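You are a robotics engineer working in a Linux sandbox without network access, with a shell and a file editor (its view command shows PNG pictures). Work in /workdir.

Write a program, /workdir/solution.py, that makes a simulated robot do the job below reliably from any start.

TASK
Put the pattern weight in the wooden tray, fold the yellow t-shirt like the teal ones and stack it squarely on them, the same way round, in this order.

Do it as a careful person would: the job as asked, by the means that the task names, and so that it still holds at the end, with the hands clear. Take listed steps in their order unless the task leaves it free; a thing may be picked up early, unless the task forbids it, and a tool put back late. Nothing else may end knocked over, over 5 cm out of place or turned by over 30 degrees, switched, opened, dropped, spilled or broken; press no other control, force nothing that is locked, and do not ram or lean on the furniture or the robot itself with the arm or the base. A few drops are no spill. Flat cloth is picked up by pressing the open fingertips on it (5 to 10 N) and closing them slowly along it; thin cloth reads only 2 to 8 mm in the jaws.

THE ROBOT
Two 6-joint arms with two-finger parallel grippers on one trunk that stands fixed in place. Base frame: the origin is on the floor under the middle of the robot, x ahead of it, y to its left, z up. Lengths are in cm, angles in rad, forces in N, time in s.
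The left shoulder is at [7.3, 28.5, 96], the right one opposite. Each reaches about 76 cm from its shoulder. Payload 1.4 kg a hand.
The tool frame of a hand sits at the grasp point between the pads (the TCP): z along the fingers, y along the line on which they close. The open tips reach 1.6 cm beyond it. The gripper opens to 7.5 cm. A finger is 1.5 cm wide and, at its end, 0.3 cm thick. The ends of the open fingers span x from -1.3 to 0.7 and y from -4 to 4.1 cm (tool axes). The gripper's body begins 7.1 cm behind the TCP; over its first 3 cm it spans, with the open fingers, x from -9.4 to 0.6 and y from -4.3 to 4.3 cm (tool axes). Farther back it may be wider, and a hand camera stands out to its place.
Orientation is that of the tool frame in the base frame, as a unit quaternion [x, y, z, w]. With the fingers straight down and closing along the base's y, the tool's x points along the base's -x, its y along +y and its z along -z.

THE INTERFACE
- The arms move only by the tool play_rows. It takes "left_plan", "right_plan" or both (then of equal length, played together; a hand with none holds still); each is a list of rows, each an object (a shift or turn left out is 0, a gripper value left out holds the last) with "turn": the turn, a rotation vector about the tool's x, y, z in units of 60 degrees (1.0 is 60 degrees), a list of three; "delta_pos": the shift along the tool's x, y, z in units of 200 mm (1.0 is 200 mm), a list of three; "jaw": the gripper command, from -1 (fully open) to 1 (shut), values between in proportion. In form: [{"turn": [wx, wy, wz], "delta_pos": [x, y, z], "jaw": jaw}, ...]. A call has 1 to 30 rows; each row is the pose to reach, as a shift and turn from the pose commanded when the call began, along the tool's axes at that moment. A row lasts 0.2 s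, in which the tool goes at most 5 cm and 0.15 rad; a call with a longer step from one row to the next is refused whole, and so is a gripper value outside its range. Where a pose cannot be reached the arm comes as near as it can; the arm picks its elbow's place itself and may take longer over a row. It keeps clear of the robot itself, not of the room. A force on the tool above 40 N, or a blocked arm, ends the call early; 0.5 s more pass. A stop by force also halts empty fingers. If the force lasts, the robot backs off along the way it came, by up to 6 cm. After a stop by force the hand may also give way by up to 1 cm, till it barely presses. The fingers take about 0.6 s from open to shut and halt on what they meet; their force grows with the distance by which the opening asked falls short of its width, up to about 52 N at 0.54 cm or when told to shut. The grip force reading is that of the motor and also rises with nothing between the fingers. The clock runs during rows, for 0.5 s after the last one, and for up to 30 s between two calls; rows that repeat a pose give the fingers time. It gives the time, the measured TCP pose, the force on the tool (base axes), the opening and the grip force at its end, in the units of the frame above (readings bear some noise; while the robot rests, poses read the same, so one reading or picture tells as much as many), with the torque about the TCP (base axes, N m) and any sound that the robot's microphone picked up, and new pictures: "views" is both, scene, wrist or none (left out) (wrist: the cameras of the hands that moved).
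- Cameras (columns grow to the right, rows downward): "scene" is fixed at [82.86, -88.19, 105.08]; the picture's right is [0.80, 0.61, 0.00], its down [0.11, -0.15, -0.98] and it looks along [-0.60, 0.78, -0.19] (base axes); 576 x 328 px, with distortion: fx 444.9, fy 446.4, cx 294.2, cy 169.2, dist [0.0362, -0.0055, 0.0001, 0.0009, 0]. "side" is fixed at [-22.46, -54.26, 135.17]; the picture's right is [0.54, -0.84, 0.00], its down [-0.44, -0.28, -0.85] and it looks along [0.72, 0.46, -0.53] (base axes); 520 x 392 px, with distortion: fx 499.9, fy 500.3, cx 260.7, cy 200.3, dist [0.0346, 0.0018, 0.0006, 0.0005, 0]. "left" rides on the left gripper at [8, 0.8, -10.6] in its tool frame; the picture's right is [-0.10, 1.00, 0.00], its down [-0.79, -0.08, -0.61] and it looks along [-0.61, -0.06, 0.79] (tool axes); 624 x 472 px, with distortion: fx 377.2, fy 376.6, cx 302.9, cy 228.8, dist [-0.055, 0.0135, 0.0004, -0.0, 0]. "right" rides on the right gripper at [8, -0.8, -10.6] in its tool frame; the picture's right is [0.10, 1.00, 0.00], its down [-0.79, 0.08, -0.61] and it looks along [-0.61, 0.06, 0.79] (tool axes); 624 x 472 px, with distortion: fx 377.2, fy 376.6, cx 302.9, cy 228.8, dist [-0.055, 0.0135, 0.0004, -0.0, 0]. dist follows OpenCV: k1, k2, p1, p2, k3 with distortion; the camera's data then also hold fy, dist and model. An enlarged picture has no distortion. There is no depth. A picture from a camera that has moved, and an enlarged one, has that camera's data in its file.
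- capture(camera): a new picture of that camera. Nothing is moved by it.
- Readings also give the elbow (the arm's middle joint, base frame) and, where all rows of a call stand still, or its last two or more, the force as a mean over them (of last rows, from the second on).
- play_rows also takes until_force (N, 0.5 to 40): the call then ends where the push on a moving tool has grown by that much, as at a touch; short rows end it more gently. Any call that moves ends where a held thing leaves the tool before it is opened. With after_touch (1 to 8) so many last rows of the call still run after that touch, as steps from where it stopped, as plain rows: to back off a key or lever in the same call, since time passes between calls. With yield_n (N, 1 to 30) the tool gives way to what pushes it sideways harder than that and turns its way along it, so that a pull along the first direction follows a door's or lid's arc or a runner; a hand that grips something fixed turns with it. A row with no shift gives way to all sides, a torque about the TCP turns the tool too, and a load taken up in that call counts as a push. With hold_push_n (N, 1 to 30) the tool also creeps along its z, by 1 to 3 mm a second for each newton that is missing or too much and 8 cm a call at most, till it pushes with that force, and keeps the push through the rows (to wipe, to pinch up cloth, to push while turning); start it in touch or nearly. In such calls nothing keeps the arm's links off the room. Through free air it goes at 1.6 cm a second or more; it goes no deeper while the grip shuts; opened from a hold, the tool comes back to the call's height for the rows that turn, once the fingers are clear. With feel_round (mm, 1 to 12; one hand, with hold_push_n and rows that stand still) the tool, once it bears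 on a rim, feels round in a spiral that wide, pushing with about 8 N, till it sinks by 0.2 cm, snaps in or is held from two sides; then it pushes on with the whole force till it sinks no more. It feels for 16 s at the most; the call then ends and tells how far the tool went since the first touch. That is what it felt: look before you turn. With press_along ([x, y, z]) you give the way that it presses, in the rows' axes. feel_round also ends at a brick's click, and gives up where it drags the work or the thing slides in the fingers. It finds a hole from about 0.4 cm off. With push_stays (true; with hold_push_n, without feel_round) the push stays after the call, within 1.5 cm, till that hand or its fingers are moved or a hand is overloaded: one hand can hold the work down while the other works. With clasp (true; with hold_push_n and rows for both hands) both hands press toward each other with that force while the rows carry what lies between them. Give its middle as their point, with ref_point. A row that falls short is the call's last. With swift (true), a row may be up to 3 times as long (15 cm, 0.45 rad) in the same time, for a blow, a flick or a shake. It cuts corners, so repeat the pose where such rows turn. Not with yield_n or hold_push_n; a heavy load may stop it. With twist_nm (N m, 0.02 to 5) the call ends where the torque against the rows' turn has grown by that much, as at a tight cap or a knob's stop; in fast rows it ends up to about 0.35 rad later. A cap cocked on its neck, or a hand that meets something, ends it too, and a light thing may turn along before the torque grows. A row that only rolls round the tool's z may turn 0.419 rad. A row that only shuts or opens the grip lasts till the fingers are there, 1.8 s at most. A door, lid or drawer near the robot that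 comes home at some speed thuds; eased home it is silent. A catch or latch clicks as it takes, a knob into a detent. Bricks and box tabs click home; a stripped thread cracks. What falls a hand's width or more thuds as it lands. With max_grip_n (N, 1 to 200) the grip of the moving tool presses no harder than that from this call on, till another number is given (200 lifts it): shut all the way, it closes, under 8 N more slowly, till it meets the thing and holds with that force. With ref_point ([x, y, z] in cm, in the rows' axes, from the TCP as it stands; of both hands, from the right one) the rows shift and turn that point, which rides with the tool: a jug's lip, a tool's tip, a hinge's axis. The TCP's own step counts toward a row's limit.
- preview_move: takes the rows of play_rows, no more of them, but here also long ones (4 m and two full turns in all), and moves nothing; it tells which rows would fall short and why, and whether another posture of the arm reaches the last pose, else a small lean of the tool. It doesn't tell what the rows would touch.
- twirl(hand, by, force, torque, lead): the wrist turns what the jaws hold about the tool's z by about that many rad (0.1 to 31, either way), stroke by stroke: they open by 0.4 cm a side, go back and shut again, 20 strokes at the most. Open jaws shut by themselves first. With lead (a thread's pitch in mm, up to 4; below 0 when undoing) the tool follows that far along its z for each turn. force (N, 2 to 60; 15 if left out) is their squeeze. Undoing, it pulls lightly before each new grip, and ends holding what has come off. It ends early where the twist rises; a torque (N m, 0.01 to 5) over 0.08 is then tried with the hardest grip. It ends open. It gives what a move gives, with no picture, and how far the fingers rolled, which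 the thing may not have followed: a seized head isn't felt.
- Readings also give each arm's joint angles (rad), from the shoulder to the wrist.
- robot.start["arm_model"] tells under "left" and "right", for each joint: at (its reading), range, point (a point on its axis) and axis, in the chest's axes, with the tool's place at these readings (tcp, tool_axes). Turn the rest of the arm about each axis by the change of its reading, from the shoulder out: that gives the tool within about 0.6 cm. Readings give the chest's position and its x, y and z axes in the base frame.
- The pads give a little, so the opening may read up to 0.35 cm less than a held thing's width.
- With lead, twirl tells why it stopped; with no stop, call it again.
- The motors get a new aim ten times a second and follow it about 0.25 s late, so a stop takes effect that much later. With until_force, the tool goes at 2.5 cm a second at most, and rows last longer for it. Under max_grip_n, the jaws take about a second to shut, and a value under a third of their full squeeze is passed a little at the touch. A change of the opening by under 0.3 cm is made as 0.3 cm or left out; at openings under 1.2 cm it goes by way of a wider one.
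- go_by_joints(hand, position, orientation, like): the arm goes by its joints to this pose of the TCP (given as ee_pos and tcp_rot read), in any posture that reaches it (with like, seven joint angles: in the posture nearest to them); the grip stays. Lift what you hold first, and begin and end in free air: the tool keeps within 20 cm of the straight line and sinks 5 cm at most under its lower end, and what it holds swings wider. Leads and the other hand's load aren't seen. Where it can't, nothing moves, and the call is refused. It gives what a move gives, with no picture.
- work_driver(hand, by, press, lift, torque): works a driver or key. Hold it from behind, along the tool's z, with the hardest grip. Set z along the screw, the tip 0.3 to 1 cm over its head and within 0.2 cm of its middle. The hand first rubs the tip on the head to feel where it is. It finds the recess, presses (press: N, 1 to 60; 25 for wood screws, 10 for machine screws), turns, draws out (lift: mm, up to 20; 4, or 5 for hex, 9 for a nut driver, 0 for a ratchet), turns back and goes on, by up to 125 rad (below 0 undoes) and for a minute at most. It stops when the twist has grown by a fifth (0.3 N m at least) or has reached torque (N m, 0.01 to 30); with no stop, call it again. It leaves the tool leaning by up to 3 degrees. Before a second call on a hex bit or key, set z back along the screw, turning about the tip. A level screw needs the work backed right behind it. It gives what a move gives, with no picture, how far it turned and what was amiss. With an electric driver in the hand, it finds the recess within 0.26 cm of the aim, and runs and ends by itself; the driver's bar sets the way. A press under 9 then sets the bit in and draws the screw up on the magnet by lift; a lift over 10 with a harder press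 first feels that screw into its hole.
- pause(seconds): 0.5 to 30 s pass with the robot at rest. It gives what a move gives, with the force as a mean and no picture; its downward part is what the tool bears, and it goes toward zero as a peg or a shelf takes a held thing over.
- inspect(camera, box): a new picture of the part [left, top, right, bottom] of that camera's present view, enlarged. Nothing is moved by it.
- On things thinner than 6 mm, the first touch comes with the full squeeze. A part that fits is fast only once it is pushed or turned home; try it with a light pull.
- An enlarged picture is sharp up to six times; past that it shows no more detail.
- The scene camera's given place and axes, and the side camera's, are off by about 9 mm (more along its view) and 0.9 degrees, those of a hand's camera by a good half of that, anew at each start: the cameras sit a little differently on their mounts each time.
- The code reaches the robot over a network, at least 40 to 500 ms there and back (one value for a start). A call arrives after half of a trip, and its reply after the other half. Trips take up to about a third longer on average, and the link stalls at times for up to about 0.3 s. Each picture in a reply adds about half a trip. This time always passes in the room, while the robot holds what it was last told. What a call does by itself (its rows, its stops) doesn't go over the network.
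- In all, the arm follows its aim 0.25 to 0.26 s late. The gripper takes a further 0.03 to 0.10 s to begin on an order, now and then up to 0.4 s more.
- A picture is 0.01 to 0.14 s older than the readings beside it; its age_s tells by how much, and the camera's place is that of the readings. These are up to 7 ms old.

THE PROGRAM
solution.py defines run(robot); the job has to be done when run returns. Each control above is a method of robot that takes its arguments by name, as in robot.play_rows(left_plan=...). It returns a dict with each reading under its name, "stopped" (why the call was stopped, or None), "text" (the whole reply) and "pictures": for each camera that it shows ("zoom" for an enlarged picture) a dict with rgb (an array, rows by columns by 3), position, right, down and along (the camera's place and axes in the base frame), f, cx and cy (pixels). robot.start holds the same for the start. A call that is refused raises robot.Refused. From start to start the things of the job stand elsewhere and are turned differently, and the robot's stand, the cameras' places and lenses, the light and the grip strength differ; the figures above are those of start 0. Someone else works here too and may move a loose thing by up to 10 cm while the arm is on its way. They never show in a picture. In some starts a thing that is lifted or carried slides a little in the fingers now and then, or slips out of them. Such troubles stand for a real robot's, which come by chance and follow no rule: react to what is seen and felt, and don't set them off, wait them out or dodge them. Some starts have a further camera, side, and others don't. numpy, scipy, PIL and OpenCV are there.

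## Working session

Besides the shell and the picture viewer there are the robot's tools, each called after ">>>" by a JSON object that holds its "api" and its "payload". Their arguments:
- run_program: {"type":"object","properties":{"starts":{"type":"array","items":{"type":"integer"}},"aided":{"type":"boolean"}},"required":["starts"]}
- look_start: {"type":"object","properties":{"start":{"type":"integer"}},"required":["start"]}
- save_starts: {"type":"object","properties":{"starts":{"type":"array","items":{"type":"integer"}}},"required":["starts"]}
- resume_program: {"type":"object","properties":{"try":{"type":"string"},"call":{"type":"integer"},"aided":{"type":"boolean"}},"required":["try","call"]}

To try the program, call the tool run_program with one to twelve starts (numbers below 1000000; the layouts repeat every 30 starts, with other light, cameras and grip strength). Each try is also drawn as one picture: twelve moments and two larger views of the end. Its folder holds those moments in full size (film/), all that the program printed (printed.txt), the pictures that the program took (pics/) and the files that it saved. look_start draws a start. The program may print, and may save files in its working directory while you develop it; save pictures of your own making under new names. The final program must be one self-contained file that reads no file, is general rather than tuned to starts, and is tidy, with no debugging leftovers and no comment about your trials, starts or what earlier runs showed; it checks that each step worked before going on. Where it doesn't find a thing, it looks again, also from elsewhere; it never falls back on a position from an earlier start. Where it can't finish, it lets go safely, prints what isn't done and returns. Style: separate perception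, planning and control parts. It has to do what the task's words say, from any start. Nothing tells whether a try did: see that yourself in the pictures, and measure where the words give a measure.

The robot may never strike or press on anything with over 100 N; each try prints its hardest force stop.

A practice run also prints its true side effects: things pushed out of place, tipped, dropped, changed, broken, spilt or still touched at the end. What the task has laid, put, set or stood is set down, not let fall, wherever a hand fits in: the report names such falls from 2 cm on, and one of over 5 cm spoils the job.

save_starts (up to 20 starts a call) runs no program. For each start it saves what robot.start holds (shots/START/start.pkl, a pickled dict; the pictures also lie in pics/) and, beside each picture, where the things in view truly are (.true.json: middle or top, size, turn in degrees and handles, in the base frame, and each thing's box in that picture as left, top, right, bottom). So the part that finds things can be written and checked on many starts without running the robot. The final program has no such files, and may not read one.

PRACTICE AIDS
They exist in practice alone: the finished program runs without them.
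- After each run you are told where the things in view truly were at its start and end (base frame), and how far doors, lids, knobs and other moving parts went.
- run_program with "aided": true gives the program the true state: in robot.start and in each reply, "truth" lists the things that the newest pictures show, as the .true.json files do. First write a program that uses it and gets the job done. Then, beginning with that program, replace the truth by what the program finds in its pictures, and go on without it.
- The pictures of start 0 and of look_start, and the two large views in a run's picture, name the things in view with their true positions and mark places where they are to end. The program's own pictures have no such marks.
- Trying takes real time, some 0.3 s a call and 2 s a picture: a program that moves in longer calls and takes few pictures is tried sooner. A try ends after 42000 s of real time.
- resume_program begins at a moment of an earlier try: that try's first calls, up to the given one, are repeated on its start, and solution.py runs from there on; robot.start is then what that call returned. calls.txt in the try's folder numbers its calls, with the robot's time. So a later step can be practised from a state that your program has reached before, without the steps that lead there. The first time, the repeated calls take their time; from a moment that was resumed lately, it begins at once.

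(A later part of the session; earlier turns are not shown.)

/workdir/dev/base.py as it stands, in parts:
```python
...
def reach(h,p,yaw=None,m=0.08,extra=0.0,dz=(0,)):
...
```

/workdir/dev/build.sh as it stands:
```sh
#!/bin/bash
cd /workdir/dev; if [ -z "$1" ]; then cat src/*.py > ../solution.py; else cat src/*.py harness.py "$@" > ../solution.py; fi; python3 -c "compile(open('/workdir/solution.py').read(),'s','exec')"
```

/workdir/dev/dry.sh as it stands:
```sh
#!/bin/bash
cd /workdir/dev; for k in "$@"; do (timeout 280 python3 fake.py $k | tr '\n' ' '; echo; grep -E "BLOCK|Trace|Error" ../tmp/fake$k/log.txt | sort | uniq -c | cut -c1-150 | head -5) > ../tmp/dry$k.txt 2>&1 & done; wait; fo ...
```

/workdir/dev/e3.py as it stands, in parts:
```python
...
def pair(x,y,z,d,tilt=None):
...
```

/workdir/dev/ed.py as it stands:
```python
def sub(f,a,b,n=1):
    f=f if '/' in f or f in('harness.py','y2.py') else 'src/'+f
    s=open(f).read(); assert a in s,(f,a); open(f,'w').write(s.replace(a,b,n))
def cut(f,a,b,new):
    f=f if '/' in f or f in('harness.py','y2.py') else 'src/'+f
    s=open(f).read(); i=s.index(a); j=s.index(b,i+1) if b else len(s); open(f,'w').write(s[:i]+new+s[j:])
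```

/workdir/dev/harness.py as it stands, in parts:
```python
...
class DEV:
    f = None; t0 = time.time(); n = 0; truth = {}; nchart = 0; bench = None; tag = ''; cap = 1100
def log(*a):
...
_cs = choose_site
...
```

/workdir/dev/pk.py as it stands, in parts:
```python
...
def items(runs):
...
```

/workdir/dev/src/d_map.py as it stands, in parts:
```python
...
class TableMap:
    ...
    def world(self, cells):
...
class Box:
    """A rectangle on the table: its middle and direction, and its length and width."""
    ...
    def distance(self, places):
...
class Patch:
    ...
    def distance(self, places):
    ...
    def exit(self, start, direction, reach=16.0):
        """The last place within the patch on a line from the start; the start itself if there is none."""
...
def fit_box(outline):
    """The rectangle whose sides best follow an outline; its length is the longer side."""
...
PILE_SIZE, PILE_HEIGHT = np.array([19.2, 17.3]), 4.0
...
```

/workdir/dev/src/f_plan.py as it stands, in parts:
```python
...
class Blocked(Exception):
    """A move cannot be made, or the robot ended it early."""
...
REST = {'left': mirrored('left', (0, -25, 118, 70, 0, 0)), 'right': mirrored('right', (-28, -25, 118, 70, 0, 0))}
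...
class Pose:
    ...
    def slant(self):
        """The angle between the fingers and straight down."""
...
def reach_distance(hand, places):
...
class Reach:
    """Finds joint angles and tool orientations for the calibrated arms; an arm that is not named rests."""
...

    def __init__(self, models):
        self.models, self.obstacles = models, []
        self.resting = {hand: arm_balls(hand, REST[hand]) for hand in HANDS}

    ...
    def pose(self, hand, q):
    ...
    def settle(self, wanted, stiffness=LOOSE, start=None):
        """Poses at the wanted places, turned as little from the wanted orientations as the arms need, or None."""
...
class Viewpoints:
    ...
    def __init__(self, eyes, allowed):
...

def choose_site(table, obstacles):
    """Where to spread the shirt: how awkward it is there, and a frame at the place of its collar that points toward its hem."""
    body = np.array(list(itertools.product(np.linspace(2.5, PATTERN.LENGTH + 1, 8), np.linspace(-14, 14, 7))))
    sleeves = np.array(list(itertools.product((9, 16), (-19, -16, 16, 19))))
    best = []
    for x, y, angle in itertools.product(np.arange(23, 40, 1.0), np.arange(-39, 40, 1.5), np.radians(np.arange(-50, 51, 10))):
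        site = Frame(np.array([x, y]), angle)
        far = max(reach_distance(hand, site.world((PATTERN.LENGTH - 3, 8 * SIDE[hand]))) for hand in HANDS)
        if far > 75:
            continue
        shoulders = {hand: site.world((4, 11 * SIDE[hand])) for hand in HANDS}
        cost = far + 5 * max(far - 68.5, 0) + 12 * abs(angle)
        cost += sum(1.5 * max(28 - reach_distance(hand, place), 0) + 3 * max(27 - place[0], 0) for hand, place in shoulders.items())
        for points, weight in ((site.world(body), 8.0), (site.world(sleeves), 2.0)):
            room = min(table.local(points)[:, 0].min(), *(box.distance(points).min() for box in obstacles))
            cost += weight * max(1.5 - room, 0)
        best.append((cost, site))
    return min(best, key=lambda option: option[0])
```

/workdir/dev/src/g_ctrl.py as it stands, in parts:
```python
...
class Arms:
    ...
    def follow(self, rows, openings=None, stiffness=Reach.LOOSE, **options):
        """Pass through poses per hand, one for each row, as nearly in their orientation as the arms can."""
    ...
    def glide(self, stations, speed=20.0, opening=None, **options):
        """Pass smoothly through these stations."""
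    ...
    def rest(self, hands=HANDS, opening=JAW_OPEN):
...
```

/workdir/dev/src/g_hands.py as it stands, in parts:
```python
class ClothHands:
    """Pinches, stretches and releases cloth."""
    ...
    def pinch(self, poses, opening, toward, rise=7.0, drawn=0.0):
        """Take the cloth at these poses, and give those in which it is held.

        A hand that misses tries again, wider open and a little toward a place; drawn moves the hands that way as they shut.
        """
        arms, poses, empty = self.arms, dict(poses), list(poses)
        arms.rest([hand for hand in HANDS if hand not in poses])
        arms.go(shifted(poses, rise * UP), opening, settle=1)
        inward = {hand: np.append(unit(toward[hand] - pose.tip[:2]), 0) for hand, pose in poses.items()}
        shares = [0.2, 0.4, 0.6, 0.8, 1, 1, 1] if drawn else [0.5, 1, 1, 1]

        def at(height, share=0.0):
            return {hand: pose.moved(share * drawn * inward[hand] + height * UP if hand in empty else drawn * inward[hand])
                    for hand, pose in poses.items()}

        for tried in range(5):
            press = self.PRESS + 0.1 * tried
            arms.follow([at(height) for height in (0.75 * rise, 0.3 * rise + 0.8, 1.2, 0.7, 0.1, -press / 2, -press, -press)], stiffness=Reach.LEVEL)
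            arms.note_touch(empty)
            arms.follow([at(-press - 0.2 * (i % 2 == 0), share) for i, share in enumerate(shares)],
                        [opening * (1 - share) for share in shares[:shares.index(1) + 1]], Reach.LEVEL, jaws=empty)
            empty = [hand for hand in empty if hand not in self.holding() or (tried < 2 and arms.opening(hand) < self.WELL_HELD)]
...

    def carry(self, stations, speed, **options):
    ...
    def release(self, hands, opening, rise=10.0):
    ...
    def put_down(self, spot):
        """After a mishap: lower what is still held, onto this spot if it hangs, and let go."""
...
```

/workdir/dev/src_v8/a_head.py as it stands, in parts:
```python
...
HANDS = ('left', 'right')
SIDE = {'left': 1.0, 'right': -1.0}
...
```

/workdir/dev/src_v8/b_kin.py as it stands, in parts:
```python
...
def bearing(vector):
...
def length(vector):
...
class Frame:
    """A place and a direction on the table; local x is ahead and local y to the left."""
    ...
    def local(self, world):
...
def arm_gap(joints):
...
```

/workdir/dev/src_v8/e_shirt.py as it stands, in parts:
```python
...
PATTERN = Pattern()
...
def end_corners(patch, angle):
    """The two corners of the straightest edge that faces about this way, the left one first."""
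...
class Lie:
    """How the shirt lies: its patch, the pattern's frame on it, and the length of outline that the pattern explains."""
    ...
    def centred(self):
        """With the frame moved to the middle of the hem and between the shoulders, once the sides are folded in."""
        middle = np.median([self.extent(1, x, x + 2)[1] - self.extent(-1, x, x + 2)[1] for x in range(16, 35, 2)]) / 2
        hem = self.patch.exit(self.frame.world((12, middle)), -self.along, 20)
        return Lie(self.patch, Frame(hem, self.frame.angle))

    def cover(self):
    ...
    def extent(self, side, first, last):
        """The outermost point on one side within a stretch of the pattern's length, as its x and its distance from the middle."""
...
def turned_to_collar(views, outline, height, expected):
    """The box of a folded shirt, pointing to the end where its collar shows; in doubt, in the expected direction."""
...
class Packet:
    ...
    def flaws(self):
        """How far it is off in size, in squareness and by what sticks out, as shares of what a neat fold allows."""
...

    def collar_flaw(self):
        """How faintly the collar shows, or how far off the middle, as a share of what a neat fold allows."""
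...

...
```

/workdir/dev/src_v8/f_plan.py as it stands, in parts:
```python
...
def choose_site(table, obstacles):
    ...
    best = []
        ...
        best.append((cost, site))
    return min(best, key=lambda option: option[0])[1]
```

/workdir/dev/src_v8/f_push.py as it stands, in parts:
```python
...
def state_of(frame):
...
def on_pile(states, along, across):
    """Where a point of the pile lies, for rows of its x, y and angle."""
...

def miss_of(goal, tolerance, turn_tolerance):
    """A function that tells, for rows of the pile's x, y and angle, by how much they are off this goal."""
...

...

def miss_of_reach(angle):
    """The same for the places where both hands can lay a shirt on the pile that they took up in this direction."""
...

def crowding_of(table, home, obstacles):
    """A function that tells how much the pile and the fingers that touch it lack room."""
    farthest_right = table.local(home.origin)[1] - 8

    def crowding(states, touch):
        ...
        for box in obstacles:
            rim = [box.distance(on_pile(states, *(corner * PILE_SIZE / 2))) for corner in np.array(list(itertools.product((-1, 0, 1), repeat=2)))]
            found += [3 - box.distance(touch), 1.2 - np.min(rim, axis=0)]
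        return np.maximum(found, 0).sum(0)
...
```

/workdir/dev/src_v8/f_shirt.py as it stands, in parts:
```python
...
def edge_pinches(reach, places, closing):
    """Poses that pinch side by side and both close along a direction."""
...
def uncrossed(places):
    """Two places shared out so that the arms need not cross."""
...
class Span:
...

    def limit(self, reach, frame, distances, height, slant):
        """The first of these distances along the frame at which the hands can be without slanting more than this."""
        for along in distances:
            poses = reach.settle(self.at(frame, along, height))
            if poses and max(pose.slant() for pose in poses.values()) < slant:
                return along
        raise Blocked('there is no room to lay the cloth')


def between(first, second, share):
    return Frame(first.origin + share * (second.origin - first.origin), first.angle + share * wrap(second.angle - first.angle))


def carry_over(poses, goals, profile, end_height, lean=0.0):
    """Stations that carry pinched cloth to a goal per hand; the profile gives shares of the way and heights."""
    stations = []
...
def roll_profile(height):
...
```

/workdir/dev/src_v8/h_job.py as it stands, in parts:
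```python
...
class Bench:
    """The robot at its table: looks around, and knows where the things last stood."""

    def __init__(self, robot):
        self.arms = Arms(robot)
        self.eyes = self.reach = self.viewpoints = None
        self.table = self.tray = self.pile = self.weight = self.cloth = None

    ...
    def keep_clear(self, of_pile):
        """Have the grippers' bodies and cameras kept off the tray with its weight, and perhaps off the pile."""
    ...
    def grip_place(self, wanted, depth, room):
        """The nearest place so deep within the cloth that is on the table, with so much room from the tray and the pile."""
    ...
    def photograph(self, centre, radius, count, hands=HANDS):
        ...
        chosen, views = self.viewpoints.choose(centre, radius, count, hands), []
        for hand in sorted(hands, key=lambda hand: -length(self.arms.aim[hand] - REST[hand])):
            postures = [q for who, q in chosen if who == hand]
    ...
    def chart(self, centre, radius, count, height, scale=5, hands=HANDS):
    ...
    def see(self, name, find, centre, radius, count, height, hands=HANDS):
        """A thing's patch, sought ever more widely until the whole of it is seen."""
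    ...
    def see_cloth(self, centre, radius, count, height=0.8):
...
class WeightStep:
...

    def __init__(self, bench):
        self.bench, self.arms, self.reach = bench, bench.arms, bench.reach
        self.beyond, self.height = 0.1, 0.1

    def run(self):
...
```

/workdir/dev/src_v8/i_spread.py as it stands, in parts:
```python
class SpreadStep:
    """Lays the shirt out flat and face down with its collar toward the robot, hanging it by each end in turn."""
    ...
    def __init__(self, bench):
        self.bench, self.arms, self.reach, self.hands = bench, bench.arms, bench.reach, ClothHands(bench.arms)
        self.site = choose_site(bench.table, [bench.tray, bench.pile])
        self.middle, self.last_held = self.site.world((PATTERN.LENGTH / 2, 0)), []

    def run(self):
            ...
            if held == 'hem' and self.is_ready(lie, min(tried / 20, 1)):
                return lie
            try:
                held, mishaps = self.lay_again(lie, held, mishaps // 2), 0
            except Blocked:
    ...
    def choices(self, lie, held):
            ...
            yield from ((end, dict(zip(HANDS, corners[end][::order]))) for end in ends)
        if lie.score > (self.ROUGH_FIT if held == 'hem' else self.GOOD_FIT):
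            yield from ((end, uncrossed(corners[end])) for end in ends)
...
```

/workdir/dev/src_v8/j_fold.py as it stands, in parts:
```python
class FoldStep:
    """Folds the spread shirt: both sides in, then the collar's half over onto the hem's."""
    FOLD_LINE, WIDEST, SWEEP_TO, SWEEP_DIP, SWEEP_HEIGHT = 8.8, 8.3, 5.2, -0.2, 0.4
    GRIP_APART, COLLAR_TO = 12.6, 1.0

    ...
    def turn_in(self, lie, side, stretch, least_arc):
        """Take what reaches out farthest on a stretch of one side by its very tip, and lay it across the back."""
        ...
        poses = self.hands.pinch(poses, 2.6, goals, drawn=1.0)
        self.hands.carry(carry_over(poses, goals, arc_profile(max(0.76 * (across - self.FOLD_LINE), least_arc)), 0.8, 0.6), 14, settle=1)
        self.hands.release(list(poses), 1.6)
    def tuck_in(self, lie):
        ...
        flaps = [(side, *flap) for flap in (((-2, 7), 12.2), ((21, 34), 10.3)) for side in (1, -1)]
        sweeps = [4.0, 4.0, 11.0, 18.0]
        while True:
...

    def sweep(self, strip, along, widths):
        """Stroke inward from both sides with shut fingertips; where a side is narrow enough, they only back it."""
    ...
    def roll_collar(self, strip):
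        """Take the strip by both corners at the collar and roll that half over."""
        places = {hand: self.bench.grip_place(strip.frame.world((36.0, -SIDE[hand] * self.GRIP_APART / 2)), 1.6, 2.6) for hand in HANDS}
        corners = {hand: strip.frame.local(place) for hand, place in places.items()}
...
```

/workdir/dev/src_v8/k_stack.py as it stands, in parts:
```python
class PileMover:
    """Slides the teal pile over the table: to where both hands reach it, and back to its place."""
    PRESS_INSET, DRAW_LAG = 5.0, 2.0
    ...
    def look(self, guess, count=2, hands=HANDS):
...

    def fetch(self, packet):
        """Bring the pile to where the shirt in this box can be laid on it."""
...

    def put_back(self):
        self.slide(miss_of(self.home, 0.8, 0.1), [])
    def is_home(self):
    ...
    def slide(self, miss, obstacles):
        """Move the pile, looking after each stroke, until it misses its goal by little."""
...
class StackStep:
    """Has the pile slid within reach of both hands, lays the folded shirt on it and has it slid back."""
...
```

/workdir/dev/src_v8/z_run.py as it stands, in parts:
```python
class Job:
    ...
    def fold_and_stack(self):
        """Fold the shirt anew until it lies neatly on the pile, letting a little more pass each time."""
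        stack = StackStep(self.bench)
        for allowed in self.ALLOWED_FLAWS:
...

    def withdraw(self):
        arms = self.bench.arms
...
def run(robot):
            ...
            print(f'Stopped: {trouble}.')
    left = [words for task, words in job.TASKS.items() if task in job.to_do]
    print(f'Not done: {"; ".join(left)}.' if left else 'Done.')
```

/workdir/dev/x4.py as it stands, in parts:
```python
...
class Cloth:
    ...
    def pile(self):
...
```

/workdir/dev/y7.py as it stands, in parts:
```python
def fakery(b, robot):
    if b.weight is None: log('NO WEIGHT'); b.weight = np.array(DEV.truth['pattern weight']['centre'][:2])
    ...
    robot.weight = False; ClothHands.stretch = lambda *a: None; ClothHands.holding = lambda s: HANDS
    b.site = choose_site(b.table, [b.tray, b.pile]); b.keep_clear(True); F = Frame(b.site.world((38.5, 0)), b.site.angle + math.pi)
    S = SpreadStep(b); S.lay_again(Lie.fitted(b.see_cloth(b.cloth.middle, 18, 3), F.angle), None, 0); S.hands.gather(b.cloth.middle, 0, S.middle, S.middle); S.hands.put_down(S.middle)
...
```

```bash
cd /workdir/dev; python3 - <<'E'
from ed import *
# gentler descent
sub('g_hands.py','''            arms.follow([at(height) for height in (0.75 * rise, 0.3 * rise + 0.8, 1.2, 0.7, 0.1, -press / 2, -press, -press)], stiffness=Reach.LEVEL)
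''','''            descent = (0.75 * rise, 0.3 * rise + 1.6, 2.6, 1.6, 0.9, 0.4, -0.1, -0.55 * press, -press, -press)
            arms.follow([at(height) for height in descent], stiffness=Reach.LEVEL)
''')
# site without the pile
sub('f_plan.py','''def choose_site(table, obstacles):
    """Where to spread the shirt: how awkward it is there, and a frame at the place of its collar that points toward its hem."""''','''def choose_site(table, tray):
    """Where to spread the shirt: a frame at the place of its collar that points toward its hem."""''')
sub('f_plan.py','''*(box.distance(points).min() for box in obstacles))''','''tray.distance(points).min())''')
sub('f_plan.py','''    return min(best, key=lambda option: option[0])''','''    return min(best, key=lambda option: option[0])[1]''')
sub('f_push.py','''def miss_of(goal,''','''def pile_gap(states, box):
    """The free distance between the pile and a box, for rows of the pile's x, y and angle."""
    rim = np.array(list(itertools.product((-0.5, 0, 0.5), repeat=2))) * PILE_SIZE
    return np.min([box.distance(on_pile(states, *point)) for point in rim], axis=0)


def miss_of(goal,''')
sub('f_push.py','''def crowding_of(''','''def miss_of_room(box):
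    """The same for the places outside this box from which one hand can fetch the pile again."""
    def miss(states):
        far = np.min([reach_distance(hand, states) for hand in HANDS], axis=0)
        return np.maximum(-pile_gap(states, box), 0) + np.maximum(far - 68, 0)

    return miss


def crowding_of(''')
sub('f_push.py','''            rim = [box.distance(on_pile(states, *(corner * PILE_SIZE / 2))) for corner in np.array(list(itertools.product((-1, 0, 1), repeat=2)))]
            found += [3 - box.distance(touch), 1.2 - np.min(rim, axis=0)]''','''            found += [3 - box.distance(touch), 1.2 - pile_gap(states, box)]''')
sub('f_push.py','table.local(home.origin)[1] - 8','table.local(home.origin)[1] - 12')
sub('k_stack.py','''    """Slides the teal pile over the table: to where both hands reach it, and back to its place."""''','''    """Slides the teal pile over the table: out of the way, to where both hands reach it, and back to its place."""''')
cut('k_stack.py','    def fetch','    def put_back','''    def find_home(self):
        """Look which way round the pile lies; where it is first seen, or where someone else has put it, is its place."""
        bench, last_seen = self.bench, self.bench.pile.frame.origin
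        patch = bench.see('the teal pile', find_teal, last_seen, 15, 3, PILE_HEIGHT - 1)
        bench.pile = turned_to_collar(patch.chart.views, patch.outline, PILE_HEIGHT, (self.home or bench.table).angle)
        if self.home is None or length(bench.pile.frame.origin - last_seen) > 3:
            self.home = bench.pile.frame

    def clear(self, area):
        """Slide the pile out of this box, if it stands in it."""
        if pile_gap(state_of(self.bench.pile.frame), area) < -1.0:
            self.find_home()
            self.slide(miss_of_room(area), [fit_box(self.bench.cloth.outline)])

    def fetch(self, packet):
        """Bring the pile to where the shirt in this box can be laid on it."""
        self.find_home()
        self.slide(miss_of_reach(packet.frame.angle), [Box(packet.frame, packet.size + 3)])
        self.look(self.bench.pile.frame, 3)

''')
sub('k_stack.py','''    def __init__(self, bench):
        self.bench, self.reach, self.hands = bench, bench.reach, ClothHands(bench.arms)
        self.mover = PileMover(bench)
''','''    def __init__(self, bench, mover):
        self.bench, self.reach, self.hands, self.mover = bench, bench.reach, ClothHands(bench.arms), mover
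''')
cut('z_run.py','    def __init__','    def run','''    def __init__(self, robot):
        self.bench, self.mover, self.to_do = Bench(robot), None, {'weight', 'shirt'}

''')
cut('z_run.py','        stack = StackStep','    def withdraw','''        self.mover = PileMover(self.bench)
        for allowed in self.ALLOWED_FLAWS:
            packet = self.fold()
            if packet is None or packet.flaw_when_carried() > allowed:
                continue
            flaw = StackStep(self.bench, self.mover).run(packet, allowed + 0.15)
            if flaw < 1.2:
                self.to_do.remove('shirt')
            if flaw < math.inf:
                return

    def fold(self):
        bench, spread = self.bench, SpreadStep(self.bench)
        self.mover.clear(spread.area)
        bench.keep_clear(True)
        try:
            return FoldStep(bench).run(spread.run())
        except Blocked:
            ClothHands(bench.arms).put_down(bench.cloth.middle)
            return None

    def left_undone(self):
        away = {'pile'} if self.mover and not self.mover.is_home() else set()
        return [words for task, words in self.TASKS.items() if task in self.to_do | away]

''')
sub('z_run.py','''    left = [words for task, words in job.TASKS.items() if task in job.to_do]
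''','''    left = job.left_undone()
''')
sub('e_shirt.py','''    def collar_flaw''','''    def flaw_when_carried(self):
        """The worst flaw that is to be expected on the pile: a fold that is wider than usual is loose, and spreads further."""
        return max(*self.flaws(), 2 * (self.box.size[1] - self.SIZE[1]) / 2.5)

    def collar_flaw''')
sub('i_spread.py','''        self.site = choose_site(bench.table, [bench.tray, bench.pile])
        self.middle, self.last_held = self.site.world((PATTERN.LENGTH / 2, 0)), []
''','''        self.site = choose_site(bench.table, bench.tray)
        self.middle, self.last_held, self.stalled = self.site.world((PATTERN.LENGTH / 2, 0)), [], 0
        self.area = Box(Frame(self.middle, self.site.angle), np.array([PATTERN.LENGTH + 10, 2 * PATTERN.HALF_WIDTH + 5]))
''')
sub('i_spread.py','''                return lie
            try:''','''                return lie
            self.stalled = 0 if lie.score > self.GOOD_FIT else self.stalled + 1
            try:''')
sub('i_spread.py','''        if lie.score > (self.ROUGH_FIT if''','''        if self.stalled >= 6 and self.stalled % 3 == 0 and patch.area > self.HEAP_AREA:
            sides = [end_corners(patch, self.site.angle + side * math.pi / 2) for side in (1, -1)]
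            sides.sort(key=lambda pair: abs(length(pair[0] - pair[1]) - 2 * PATTERN.HALF_WIDTH))
            yield from (('hem', uncrossed(pair)) for pair in sides)
        if lie.score > (self.ROUGH_FIT if''')
cut('f_shirt.py','    def limit','def between','''    def limit(self, reach, frame, distances, height, slant):
        """The first of these distances along the frame at which the hands slant no more than this, or else the least."""
        options = []
        for along in distances:
            poses = reach.settle(self.at(frame, along, height))
            if poses:
                options.append((max(pose.slant() for pose in poses.values()), along))
                if options[-1][0] < slant:
                    return along
        if not options:
            raise Blocked('there is no room to lay the cloth')
        return min(options, key=lambda option: option[0] + 0.03 * abs(option[1] - distances[0]))[1]


''')
sub('h_job.py','''        for hand in sorted(hands, key=lambda hand: -length(''','''        if any(arm_gap({**self.arms.aim, hand: REST[hand]}) < 5 for hand in HANDS):
            with contextlib.suppress(Blocked):
                self.arms.rest()
        for hand in sorted(hands, key=lambda hand: -length(''')
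# fold
sub('j_fold.py','''        self.hands.carry(carry_over(poses, goals, arc_profile''','''        self.arms.glide(carry_over(poses, goals, arc_profile''')
cut('j_fold.py','        sweeps = [4.0','    def sweep','''        sweeps = [(4.0, 8.55), (4.0, 8.55), (11.0, 8.9), (18.0, 9.15), (27.0, 9.2)]
        while True:
            strip = Lie(self.bench.see_cloth(lie.frame.world((20, 0)), 21, 3, 1.0), lie.frame).centred()
            jutting = [(side, stretch, most) for side, stretch, most in flaps if strip.extent(side, *stretch)[1] > most]
            widths = {along: {hand: strip.extent(-SIDE[hand], along - 4, along + 3)[1] for hand in HANDS} for along, _ in sweeps}
            wide = [(along, most) for along, most in sweeps if max(widths[along].values()) > most]
            if jutting:
                flaps.remove(jutting[0])
                self.turn_in(strip, *jutting[0][:2], 4.5)
            elif wide:
                sweeps.remove(wide[0])
                self.sweep(strip, wide[0][0], widths[wide[0][0]])
            else:
                return strip

''')
cut('j_fold.py','        places = {hand: self.bench.grip_place(strip',None,'''        places = {hand: self.bench.grip_place(strip.frame.world((36.0, -SIDE[hand] * self.GRIP_APART / 2)), 1.8, 2.6) for hand in HANDS}
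        corners = {hand: strip.frame.local(place) + (0, strip.middle_line(2, 16) + self.COLLAR_ASIDE) for hand, place in places.items()}
        goals = {hand: strip.frame.world((self.COLLAR_TO + 0.7 * (34.8 - x), y)) for hand, (x, y) in corners.items()}
        poses = self.hands.pinch(edge_pinches(self.reach, places, bearing(-strip.along)), 3.5, dict.fromkeys(HANDS, strip.frame.world((26, 0))))
        self.arms.glide(carry_over(poses, goals, roll_profile(6.5), 3.0), 14, settle=1)
        self.hands.release(HANDS, 2.5)
''')
sub('j_fold.py','GRIP_APART, COLLAR_TO = 12.6, 1.0','GRIP_APART, COLLAR_TO, COLLAR_ASIDE = 12.6, 1.0, 0.4')
sub('e_shirt.py','''        middle = np.median([self.extent(1, x, x + 2)[1] - self.extent(-1, x, x + 2)[1] for x in range(16, 35, 2)]) / 2
        hem = self.patch.exit(self.frame.world((12, middle)), -self.along, 20)
        return Lie(self.patch, Frame(hem, self.frame.angle))
''','''        hem = self.patch.exit(self.frame.world((12, self.middle_line(16, 36))), -self.along, 20)
        return Lie(self.patch, Frame(hem, self.frame.angle))

    def middle_line(self, first, last):
        """How far to the left of the frame the cloth's middle lies on a stretch of its length."""
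        return np.median([self.extent(1, x, x + 2)[1] - self.extent(-1, x, x + 2)[1] for x in range(first, last, 2)]) / 2
''')
E
python3 - <<'E'
s=open('/workdir/dev/y7.py').read()
i=s.index('def choose_site');j=s.index('def fakery')
s=s[:i]+'''def choose_site(table, tray):
    s = _cs(table, tray); log('SITE', s.origin, round(math.degrees(s.angle)), 'table', table.origin, round(math.degrees(table.angle)), [(b.frame.origin, round(math.degrees(b.frame.angle)), b.size) for b in (tray, DEV.bench.pile)]); return s
'''+s[j:]
s=s.replace('choose_site(b.table, [b.tray, b.pile])','choose_site(b.table, b.tray)')
open('/workdir/dev/y7.py','w').write(s)
E
./build.sh y7.py; ./dry.sh 4 23; grep -E "^(PLAN|SITE)" ../tmp/fake{4,23}/log.txt | cut -c1-150
```

```text
te     room = min(table.local(points)[:, 0].min(), tray.distance(points).min())                                                 ^^^^^^^^^^^^^ AttributeError: 'list' object has no attribute 'distance'  real 13 4 39.599999999999994 
      1 AttributeError: 'list' object has no attribute 'distance'
      1 Traceback (most recent call last):
te     room = min(table.local(points)[:, 0].min(), tray.distance(points).min())                                                 ^^^^^^^^^^^^^ AttributeError: 'list' object has no attribute 'distance'  real 13 23 60.99999999999998 
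      1 AttributeError: 'list' object has no attribute 'distance'
      1 Traceback (most recent call last):Traceback (most recent call last):
  File "<stdin>", line 2, in <module>
ValueError: substring not found
```

```bash
cd /workdir/dev; grep -n "choose_site" harness.py y7.py y8.py; head -3 y7.py | cut -c1-100
```

```text
harness.py:154:_cs = choose_site
harness.py:155:def choose_site(table, obs):
y7.py:5:    b.site = choose_site(b.table, [b.tray, b.pile]); b.keep_clear(True); F = Frame(b.site.world((38.5, 0)), b.site.angle + math.pi)
def fakery(b, robot):
    if b.weight is None: log('NO WEIGHT'); b.weight = np.array(DEV.truth['pattern weight']['centre']
    WeightStep(b).move_on(); b.weight = b.tray.frame.origin
```

```bash
cd /workdir/dev; python3 - <<'E'
from ed import *
sub('harness.py','def choose_site(table, obs):\n    s = _cs(table, obs);','def choose_site(table, tray):\n    s = _cs(table, tray); obs = tray, DEV.bench.pile;')
sub('./y7.py','choose_site(b.table, [b.tray, b.pile])','choose_site(b.table, b.tray)')
E
./build.sh y7.py; ./dry.sh 4 23; grep -E "^(PLAN|SITE)" ../tmp/fake{4,23}/log.txt -h | cut -c1-150
```

```text
Done. real 32 4 430.2000000000003 
Done. real 30 23 433.2 
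SITE [29. 27.] -30 table [16.  15.5] 44 [(array([16.7, 48.1]), 45, array([14.7, 12.4])), (array([66.,  2.]), 77, array([18.2, 17.9]))]
SITE [29. 27.] -30 table [16.  15.5] 44 [(array([16.7, 48.1]), 45, array([14.7, 12.4])), (array([66.,  2.]), 77, array([18.2, 17.9]))]
SITE [29. 27.] -30 table [16.  15.5] 44 [(array([16.7, 48.1]), 45, array([14.7, 12.4])), (array([66.,  2.]), 77, array([18.2, 17.9]))]
PLAN [65.5  2.5] 78 miss 10.9 [('l', 2.0, 1.3, 10.0)] 2
PLAN [64.7 -7.4] 93 miss 7.4 [('r', 3.0, -4.0, 6.0)] 1
PLAN [66.3  0.8] 73 miss 34.4 [('rDRAW', 2.25, 0.0, 14.0)] 4
PLAN [ 67.7 -13.1] 73 miss 32.3 [('r', 0.0, -4.0, 8.0)] 3
PLAN [72.1 -6.6] 38 miss 31.6 [('rDRAW', 2.0, 0.0, 18.0)] 2
PLAN [ 57.9 -17.6] 38 miss 9.0 [('r', 1.0, -2.6, 6.0)] 1
PLAN [ 55.  -12.4] 21 miss 0.9 [] 0
PLAN [ 55.  -12.4] 21 miss 33.6 [('r', 1.0, -2.6, 3.0)] 3
PLAN [54.2 -9.5] 12 miss 35.0 [('r', 0.0, 2.6, 6.0)] 2
PLAN [59.8 -7.4] 29 miss 22.1 [('r', 0.0, 4.0, 10.0)] 1
SITE [29.  28.5] -30 table [17.2 16.3] 44 [(array([18.1, 47.3]), 46, array([14.3, 12. ])), (array([69.4,  1.4]), 46, array([18.6, 17.5]))]
SITE [29.  28.5] -30 table [17.2 16.3] 44 [(array([18.1, 47.3]), 46, array([14.3, 12. ])), (array([69.4,  1.4]), 46, array([18.6, 17.5]))]
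SITE [29.  28.5] -30 table [17.2 16.3] 44 [(array([18.1, 47.3]), 46, array([14.3, 12. ])), (array([69.4,  1.4]), 46, array([18.6, 17.5]))]
PLAN [68.9  1.5] 47 miss 6.2 [('rDRAW', 2.5, 0.0, 10.0)] 1
PLAN [69.5  0.2] 46 miss 27.4 [('rDRAW', 2.25, 0.0, 18.0)] 3
PLAN [ 62.9 -16.5] 46 miss 18.7 [('r', 0.0, -4.0, 6.0)] 2
PLAN [ 67.9 -13.3] 19 miss 24.9 [('rDRAW', 1.75, 0.0, 14.0)] 1
PLAN [ 53.9 -12.5] 19 miss 26.2 [('r', 1.0, -1.3, 8.0)] 3
PLAN [52.1 -4.8] 8 miss 31.7 [('r', 0.0, 0.0, 10.0)] 2
PLAN [62.  -3.4] 8 miss 17.6 [('r', 0.0, 4.0, 8.0)] 1
```

```bash
cd /workdir/dev; sed -i 's/cap = 1100/cap = 1400/' harness.py; ./build.sh y7.py; ./dry.sh 0 17
```

```text
Done. real 31 0 472.59999999999985 
Done. real 35 17 447.99999999999994 
```

>>> {"api": "run_program", "payload": {"starts": [34,83,115,120,134,149,156,107,50,57,61,54], "aided": true}}

```text
start 34: the program ran to its end; ended at 1077 s after 413 calls; force stops 0; side effects: ct pile was pushed out of place; picture: runs/044_start34/film.png
truly, at the start (base frame, cm): pattern weight middle [56.9, 30.9, 75.8], turned -5.0 degrees; wooden tray top [15.9, 47.7, 74.5], turned 135.0 degrees; yellow t-shirt middle [35.7, 31.7, 76.4], its own corners (two of the hem, then the upper outer ends) [[33.0, 31.0, 74.2], [27.2, 29.0, 74.3], [27.2, 31.2, 74.4], [42.1, 34.9, 74.1]], the middle of its top edge [25.0, 37.2, 74.2], 26% lying open; wooden tray middle [15.9, 47.7, 75.1], turned -45.0 degrees
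truly, at the end (base frame, cm): pattern weight middle [16.0, 47.6, 76.3], turned 56.0 degrees; wooden tray top [15.9, 47.7, 74.5], turned 135.0 degrees; yellow t-shirt middle [66.1, 0.7, 79.4], its own corners (two of the hem, then the upper outer ends) [[68.3, 11.5, 79.2], [77.5, 6.7, 78.7], [66.5, 3.3, 79.2], [60.8, -1.0, 79.2]], the middle of its top edge [68.0, 8.8, 80.5], 30% lying open; wooden tray middle [15.9, 47.7, 75.1], turned -45.0 degrees
Done.
real 3152

start 83: the program ran to its end; ended at 1399 s after 531 calls; force stops 0; side effects: ct pile was pushed out of place; picture: runs/044_start83/film.png
truly, at the start (base frame, cm): pattern weight middle [34.7, 9.2, 75.8], turned 147.0 degrees; wooden tray top [15.9, 47.7, 74.5], turned 135.0 degrees; yellow t-shirt middle [35.7, 27.2, 76.4], its own corners (two of the hem, then the upper outer ends) [[32.9, 26.9, 74.2], [26.8, 25.9, 74.3], [27.3, 28.2, 74.4], [42.6, 29.2, 74.1]], the middle of its top edge [26.2, 34.4, 74.2], 26% lying open; wooden tray middle [15.9, 47.7, 75.1], turned -45.0 degrees; beeswax middle [36.8, 75.0, 75.1], turned 135.0 degrees
truly, at the end (base frame, cm): pattern weight middle [17.2, 49.5, 76.3], turned -118.0 degrees; wooden tray top [15.9, 47.7, 74.5], turned 135.0 degrees; yellow t-shirt middle [68.9, 0.3, 79.5], its own corners (two of the hem, then the upper outer ends) [[72.7, 10.0, 78.9], [77.0, 2.3, 79.1], [73.6, -0.9, 78.7], [70.8, 1.6, 78.9]], the middle of its top edge [75.3, 6.9, 78.2], 29% lying open; wooden tray middle [15.9, 47.7, 75.1], turned -45.0 degrees
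Done.
real 5386

start 115: the program ran to its end; ended at 1405 s after 504 calls; force stops 0; side effects: ct pile was pushed out of place; picture: runs/044_start115/film.png
truly, at the start (base frame, cm): pattern weight middle [36.4, -32.6, 75.8], turned -33.0 degrees; wooden tray top [45.0, 22.5, 74.5], turned 90.0 degrees; yellow t-shirt middle [53.9, -4.4, 76.4], its own corners (two of the hem, then the upper outer ends) [[52.1, -2.3, 74.2], [47.7, 1.9, 74.3], [49.7, 2.9, 74.4], [59.7, -8.7, 74.1]], the middle of its top edge [54.0, 7.6, 74.2], 26% lying open; wooden tray middle [45.0, 22.5, 75.1], turned -90.0 degrees
truly, at the end (base frame, cm): pattern weight middle [44.0, 22.4, 76.3], turned 54.0 degrees; wooden tray top [45.0, 22.5, 74.5], turned 90.0 degrees; yellow t-shirt middle [47.3, -52.2, 79.6], its own corners (two of the hem, then the upper outer ends) [[57.6, -51.9, 79.4], [56.5, -57.8, 80.0], [44.2, -55.3, 79.2], [43.8, -46.5, 79.7]], the middle of its top edge [55.8, -53.7, 79.2], 27% lying open; folded teal t-shirt middle [47.7, -52.5, 77.0], turned -96.0 degrees; folded teal t-shirt middle [47.9, -52.5, 75.0], turned -98.0 degrees; wooden tray middle [45.0, 22.5, 75.1], turned -90.0 degrees
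^^^^^^^^^^^^^^^^^^^^^^^^^^^^
  File "solution.py", line 2409, in take
    if r['time_s'] > DEV.cap: raise TimeoutError('cap')
                              ^^^^^^^^^^^^^^^^^^^^^^^^^
TimeoutError: cap

real 4142

start 120: the program ran to its end; ended at 1404 s after 570 calls; force stops 0; side effects: ct tee is still touched; picture: runs/044_start120/film.png
truly, at the start (base frame, cm): pattern weight middle [53.4, -35.1, 75.8], turned -31.0 degrees; wooden tray top [50.0, 12.5, 74.5], turned 90.0 degrees; yellow t-shirt middle [52.6, -12.9, 76.4], its own corners (two of the hem, then the upper outer ends) [[51.4, -10.4, 74.2], [48.3, -5.1, 74.3], [50.5, -4.7, 74.4], [57.0, -18.6, 74.1]], the middle of its top edge [56.0, -1.4, 74.2], 26% lying open; wooden tray middle [50.0, 12.5, 75.1], turned -90.0 degrees; folded teal t-shirt middle [55.7, -61.7, 77.0], turned -116.0 degrees; folded teal t-shirt middle [55.9, -61.5, 75.0], turned -119.0 degrees
truly, at the end (base frame, cm): pattern weight middle [49.3, 12.6, 76.3], turned 42.0 degrees; wooden tray top [50.0, 12.5, 74.5], turned 90.0 degrees; yellow t-shirt middle [51.8, -12.3, 74.9], its own corners (two of the hem, then the upper outer ends) [[40.4, -11.8, 74.5], [34.4, -22.9, 74.8], [57.2, -23.4, 74.1], [62.4, 7.3, 74.8]], the middle of its top edge [67.7, -13.5, 74.2], 73% lying open; wooden tray middle [50.0, 12.5, 75.1], turned -90.0 degrees; folded teal t-shirt middle [55.7, -61.7, 77.0], turned -116.0 degrees
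^^^^^^^^^^^^^^^^^^^^^^^^^^^^
  File "solution.py", line 2409, in take
    if r['time_s'] > DEV.cap: raise TimeoutError('cap')
                              ^^^^^^^^^^^^^^^^^^^^^^^^^
TimeoutError: cap

real 5421

start 134: the program ran to its end; ended at 642 s after 237 calls; force stops 0; side effects: none; picture: runs/044_start134/film.png
truly, at the start (base frame, cm): pattern weight middle [52.7, -23.7, 75.8], turned 32.0 degrees; wooden tray top [50.0, 22.5, 74.5], turned 90.0 degrees; yellow t-shirt middle [49.8, -4.9, 76.4], its own corners (two of the hem, then the upper outer ends) [[48.6, -2.4, 74.2], [45.3, 2.9, 74.3], [47.5, 3.3, 74.4], [54.4, -10.4, 74.1]], the middle of its top edge [52.9, 6.7, 74.2], 26% lying open; folded teal t-shirt middle [49.0, -45.0, 77.0], turned -61.0 degrees; folded teal t-shirt middle [49.1, -44.3, 75.0], turned -63.0 degrees; wooden tray middle [50.0, 22.5, 75.1], turned -90.0 degrees
truly, at the end (base frame, cm): pattern weight middle [49.8, 22.8, 76.3], turned 103.0 degrees; wooden tray top [50.0, 22.5, 74.5], turned 90.0 degrees; yellow t-shirt middle [48.0, -43.7, 79.5], its own corners (two of the hem, then the upper outer ends) [[54.1, -39.9, 79.4], [57.6, -46.5, 79.0], [50.2, -42.2, 79.3], [43.3, -38.8, 79.4]], the middle of its top edge [56.5, -39.4, 78.2], 29% lying open; folded teal t-shirt middle [49.0, -44.0, 77.0], turned -65.0 degrees; wooden tray middle [50.0, 22.5, 75.1], turned -90.0 degrees; folded teal t-shirt middle [49.3, -43.4, 75.0], turned -67.0 degrees
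Done.
real 2249

start 149: the program ran to its end; ended at 706 s after 267 calls; force stops 0; side effects: none; picture: runs/044_start149/film.png
truly, at the start (base frame, cm): pattern weight middle [54.9, -30.9, 75.8], turned -31.0 degrees; wooden tray top [50.0, 17.5, 74.5], turned 90.0 degrees; yellow t-shirt middle [60.3, -8.5, 76.4], its own corners (two of the hem, then the upper outer ends) [[57.9, -7.0, 74.2], [52.5, -4.0, 74.3], [54.2, -2.5, 74.4], [67.0, -11.0, 74.1]], the middle of its top edge [57.1, 3.1, 74.2], 26% lying open; folded teal t-shirt middle [43.7, -55.6, 77.0], turned -78.0 degrees; folded teal t-shirt middle [44.1, -54.6, 75.0], turned -80.0 degrees; wooden tray middle [50.0, 17.5, 75.1], turned -90.0 degrees
truly, at the end (base frame, cm): pattern weight middle [49.8, 17.8, 76.3], turned 42.0 degrees; wooden tray top [50.1, 18.0, 74.5], turned 90.0 degrees; yellow t-shirt middle [41.4, -54.2, 79.4], its own corners (two of the hem, then the upper outer ends) [[49.5, -49.5, 79.4], [52.4, -54.7, 79.8], [40.9, -51.2, 80.5], [44.2, -54.1, 78.6]], the middle of its top edge [50.1, -53.1, 79.1], 28% lying open; folded teal t-shirt middle [41.9, -54.8, 77.0], turned -74.0 degrees; folded teal t-shirt middle [42.2, -54.4, 75.0], turned -74.0 degrees; wooden tray middle [50.1, 18.0, 75.1], turned -90.0 degrees
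Done.
real 2433

start 156: the program ran to its end; ended at 916 s after 318 calls; force stops 0; side effects: none; picture: runs/044_start156/film.png
truly, at the start (base frame, cm): pattern weight middle [48.9, -9.1, 75.8], turned -154.0 degrees; wooden tray top [50.0, 32.5, 74.5], turned 90.0 degrees; yellow t-shirt middle [55.1, 7.0, 76.4], its own corners (two of the hem, then the upper outer ends) [[53.2, 9.0, 74.2], [48.6, 13.2, 74.3], [50.7, 14.2, 74.4], [61.0, 2.8, 74.1]], the middle of its top edge [54.9, 19.0, 74.2], 26% lying open; wooden tray middle [50.0, 32.5, 75.1], turned -90.0 degrees; folded teal t-shirt middle [51.3, -36.9, 77.0], turned -126.0 degrees; folded teal t-shirt middle [51.4, -36.5, 75.0], turned -129.0 degrees
truly, at the end (base frame, cm): pattern weight middle [48.8, 32.4, 76.3], turned -108.0 degrees; wooden tray top [50.0, 32.5, 74.5], turned 90.0 degrees; yellow t-shirt middle [48.7, -37.2, 79.1], its own corners (two of the hem, then the upper outer ends) [[64.3, -34.6, 76.2], [56.2, -49.3, 78.2], [45.8, -37.2, 78.5], [46.5, -32.3, 78.6]], the middle of its top edge [53.6, -41.7, 78.9], 35% lying open; folded teal t-shirt middle [50.0, -38.2, 77.0], turned -118.0 degrees; wooden tray middle [50.0, 32.5, 75.1], turned -90.0 degrees; folded teal t-shirt middle [50.3, -37.8, 75.0], turned -118.0 degrees
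Done.
real 2979

start 107: the program ran to its end; ended at 1405 s after 472 calls; force stops 0; side effects: ct pile was pushed out of place; picture: runs/044_start107/film.png
truly, at the start (base frame, cm): pattern weight middle [33.3, -19.8, 75.8], turned -114.0 degrees; wooden tray top [65.4, 1.8, 74.5], turned 45.0 degrees; yellow t-shirt middle [47.7, -18.1, 76.4], its own corners (two of the hem, then the upper outer ends) [[48.6, -15.4, 74.2], [50.1, -9.4, 74.3], [51.9, -10.7, 74.4], [46.9, -25.2, 74.1]], the middle of its top edge [58.1, -12.2, 74.2], 26% lying open; folded teal t-shirt middle [27.6, -53.8, 77.0], turned -96.0 degrees; folded teal t-shirt middle [27.6, -53.7, 75.0], turned -99.0 degrees; wooden tray middle [65.4, 1.8, 75.1], turned -135.0 degrees
truly, at the end (base frame, cm): pattern weight middle [61.7, 5.6, 76.3], turned -65.0 degrees; wooden tray top [65.4, 1.8, 74.5], turned 45.0 degrees; yellow t-shirt middle [54.5, -13.8, 75.6], its own corners (two of the hem, then the upper outer ends) [[59.6, -2.8, 75.3], [59.4, -11.9, 75.3], [57.3, -17.0, 75.1], [50.9, -14.5, 74.5]], the middle of its top edge [57.7, -11.4, 78.0], 28% lying open; folded teal t-shirt middle [35.1, -27.3, 77.0], turned -92.0 degrees; folded teal t-shirt middle [34.8, -27.3, 75.0], turned -96.0 degrees; wooden tray middle [65.4, 1.8, 75.1], turned -135.0 degrees; beeswax middle [92.6, -19.1, 75.1], turned 45.0 degrees
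^^^^^^^^^^^^^^^^^^^^^^^^^^^^
  File "solution.py", line 2409, in take
    if r['time_s'] > DEV.cap: raise TimeoutError('cap')
                              ^^^^^^^^^^^^^^^^^^^^^^^^^
TimeoutError: cap

real 4941

start 50: the program ran to its end; ended at 772 s after 305 calls; force stops 0; side effects: ct tray was pushed out of place; picture: runs/044_start50/film.png
truly, at the start (base frame, cm): pattern weight middle [38.7, -33.4, 75.8], turned -123.0 degrees; wooden tray top [35.0, 17.5, 74.5], turned 90.0 degrees; yellow t-shirt middle [39.4, -9.4, 76.4], its own corners (two of the hem, then the upper outer ends) [[38.2, -6.9, 74.2], [35.0, -1.5, 74.3], [37.3, -1.1, 74.4], [43.8, -15.0, 74.1]], the middle of its top edge [42.7, 2.2, 74.2], 26% lying open; wooden tray middle [35.0, 17.5, 75.1], turned -90.0 degrees; folded teal t-shirt middle [42.0, -55.5, 77.0], turned -101.0 degrees; folded teal t-shirt middle [42.5, -55.1, 75.0], turned -103.0 degrees
truly, at the end (base frame, cm): pattern weight middle [30.1, 24.6, 76.3], turned -63.0 degrees; wooden tray top [31.1, 23.7, 74.5], turned 101.0 degrees; yellow t-shirt middle [41.9, -55.6, 79.5], its own corners (two of the hem, then the upper outer ends) [[51.4, -56.9, 79.6], [52.6, -62.8, 79.1], [38.3, -59.9, 79.8], [42.8, -56.5, 78.5]], the middle of its top edge [50.1, -56.9, 79.8], 26% lying open; wooden tray middle [31.1, 23.7, 75.1], turned -79.0 degrees; folded teal t-shirt middle [42.8, -55.5, 77.0], turned -95.0 degrees; folded teal t-shirt middle [43.1, -55.3, 75.0], turned -98.0 degrees
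Done.
real 2234

start 57: the program ran to its end; ended at 1076 s after 380 calls; force stops 0; side effects: none; picture: runs/044_start57/film.png
truly, at the start (base frame, cm): pattern weight middle [41.7, -13.5, 75.8], turned -58.0 degrees; wooden tray top [55.0, 37.5, 74.5], turned 90.0 degrees; yellow t-shirt middle [59.3, 6.5, 76.4], its own corners (two of the hem, then the upper outer ends) [[57.7, 8.8, 74.2], [53.8, 13.6, 74.3], [56.0, 14.3, 74.4], [64.5, 1.5, 74.1]], the middle of its top edge [60.9, 18.4, 74.2], 26% lying open; wooden tray middle [55.0, 37.5, 75.1], turned -90.0 degrees; folded teal t-shirt middle [57.0, -31.7, 77.0], turned -115.0 degrees; folded teal t-shirt middle [57.2, -31.6, 75.0], turned -118.0 degrees
truly, at the end (base frame, cm): pattern weight middle [53.9, 37.4, 76.3], turned 2.0 degrees; wooden tray top [55.0, 37.5, 74.5], turned 90.0 degrees; yellow t-shirt middle [55.9, -32.0, 79.4], its own corners (two of the hem, then the upper outer ends) [[66.6, -32.7, 79.1], [62.2, -42.5, 78.9], [54.3, -32.5, 78.6], [54.6, -26.3, 80.1]], the middle of its top edge [63.5, -36.3, 78.9], 30% lying open; wooden tray middle [55.0, 37.5, 75.1], turned -90.0 degrees; folded teal t-shirt middle [56.8, -31.6, 77.0], turned -114.0 degrees; folded teal t-shirt middle [55.7, -31.8, 75.0], turned -125.0 degrees
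Done.
real 3448

start 61: the program ran to its end; ended at 845 s after 338 calls; force stops 0; side effects: none; picture: runs/044_start61/film.png
truly, at the start (base frame, cm): pattern weight middle [47.6, -24.8, 75.8], turned -86.0 degrees; wooden tray top [45.0, 17.5, 74.5], turned 90.0 degrees; yellow t-shirt middle [48.0, -8.1, 76.4], its own corners (two of the hem, then the upper outer ends) [[45.7, -6.5, 74.2], [40.4, -3.3, 74.3], [42.2, -1.9, 74.4], [54.6, -10.9, 74.1]], the middle of its top edge [45.3, 3.6, 74.2], 27% lying open; wooden tray middle [45.0, 17.5, 75.1], turned -90.0 degrees; folded teal t-shirt middle [58.0, -58.0, 77.0], turned -104.0 degrees; folded teal t-shirt middle [58.4, -57.7, 75.0], turned -107.0 degrees
truly, at the end (base frame, cm): pattern weight middle [44.2, 18.2, 76.3], turned -13.0 degrees; wooden tray top [45.0, 17.5, 74.5], turned 90.0 degrees; yellow t-shirt middle [55.4, -57.3, 79.5], its own corners (two of the hem, then the upper outer ends) [[65.8, -55.5, 79.2], [62.2, -63.0, 79.6], [53.7, -58.1, 79.0], [57.9, -51.4, 79.7]], the middle of its top edge [63.5, -61.7, 79.6], 27% lying open; wooden tray middle [45.0, 17.5, 75.1], turned -90.0 degrees
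Done.
real 2636

start 54: the program ran to its end; ended at 1402 s after 556 calls; force stops 0; side effects: ct pile was pushed out of place; picture: runs/044_start54/film.png
truly, at the start (base frame, cm): pattern weight middle [42.3, -24.1, 75.8], turned -41.0 degrees; wooden tray top [40.0, 22.5, 74.5], turned 90.0 degrees; yellow t-shirt middle [43.2, -4.5, 76.4], its own corners (two of the hem, then the upper outer ends) [[40.9, -2.8, 74.2], [35.6, 0.3, 74.3], [37.4, 1.8, 74.4], [49.8, -7.4, 74.1]], the middle of its top edge [40.6, 7.2, 74.2], 26% lying open; wooden tray middle [40.0, 22.5, 75.1], turned -90.0 degrees
truly, at the end (base frame, cm): pattern weight middle [39.4, 22.4, 76.3], turned 33.0 degrees; wooden tray top [40.0, 22.5, 74.5], turned 90.0 degrees; yellow t-shirt middle [39.9, -24.5, 79.5], its own corners (two of the hem, then the upper outer ends) [[49.0, -20.7, 79.1], [49.5, -29.8, 78.8], [40.3, -28.4, 78.7], [36.9, -20.5, 79.1]], the middle of its top edge [49.2, -23.8, 78.9], 26% lying open; folded teal t-shirt middle [40.7, -24.5, 77.0], turned -85.0 degrees; folded teal t-shirt middle [41.2, -24.2, 75.0], turned -86.0 degrees; wooden tray middle [40.0, 22.5, 75.1], turned -90.0 degrees
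^^^^^^^^^^^^^^^^^^^^^^^^^^^^
  File "solution.py", line 2409, in take
    if r['time_s'] > DEV.cap: raise TimeoutError('cap')
                              ^^^^^^^^^^^^^^^^^^^^^^^^^
TimeoutError: cap

real 4841
```

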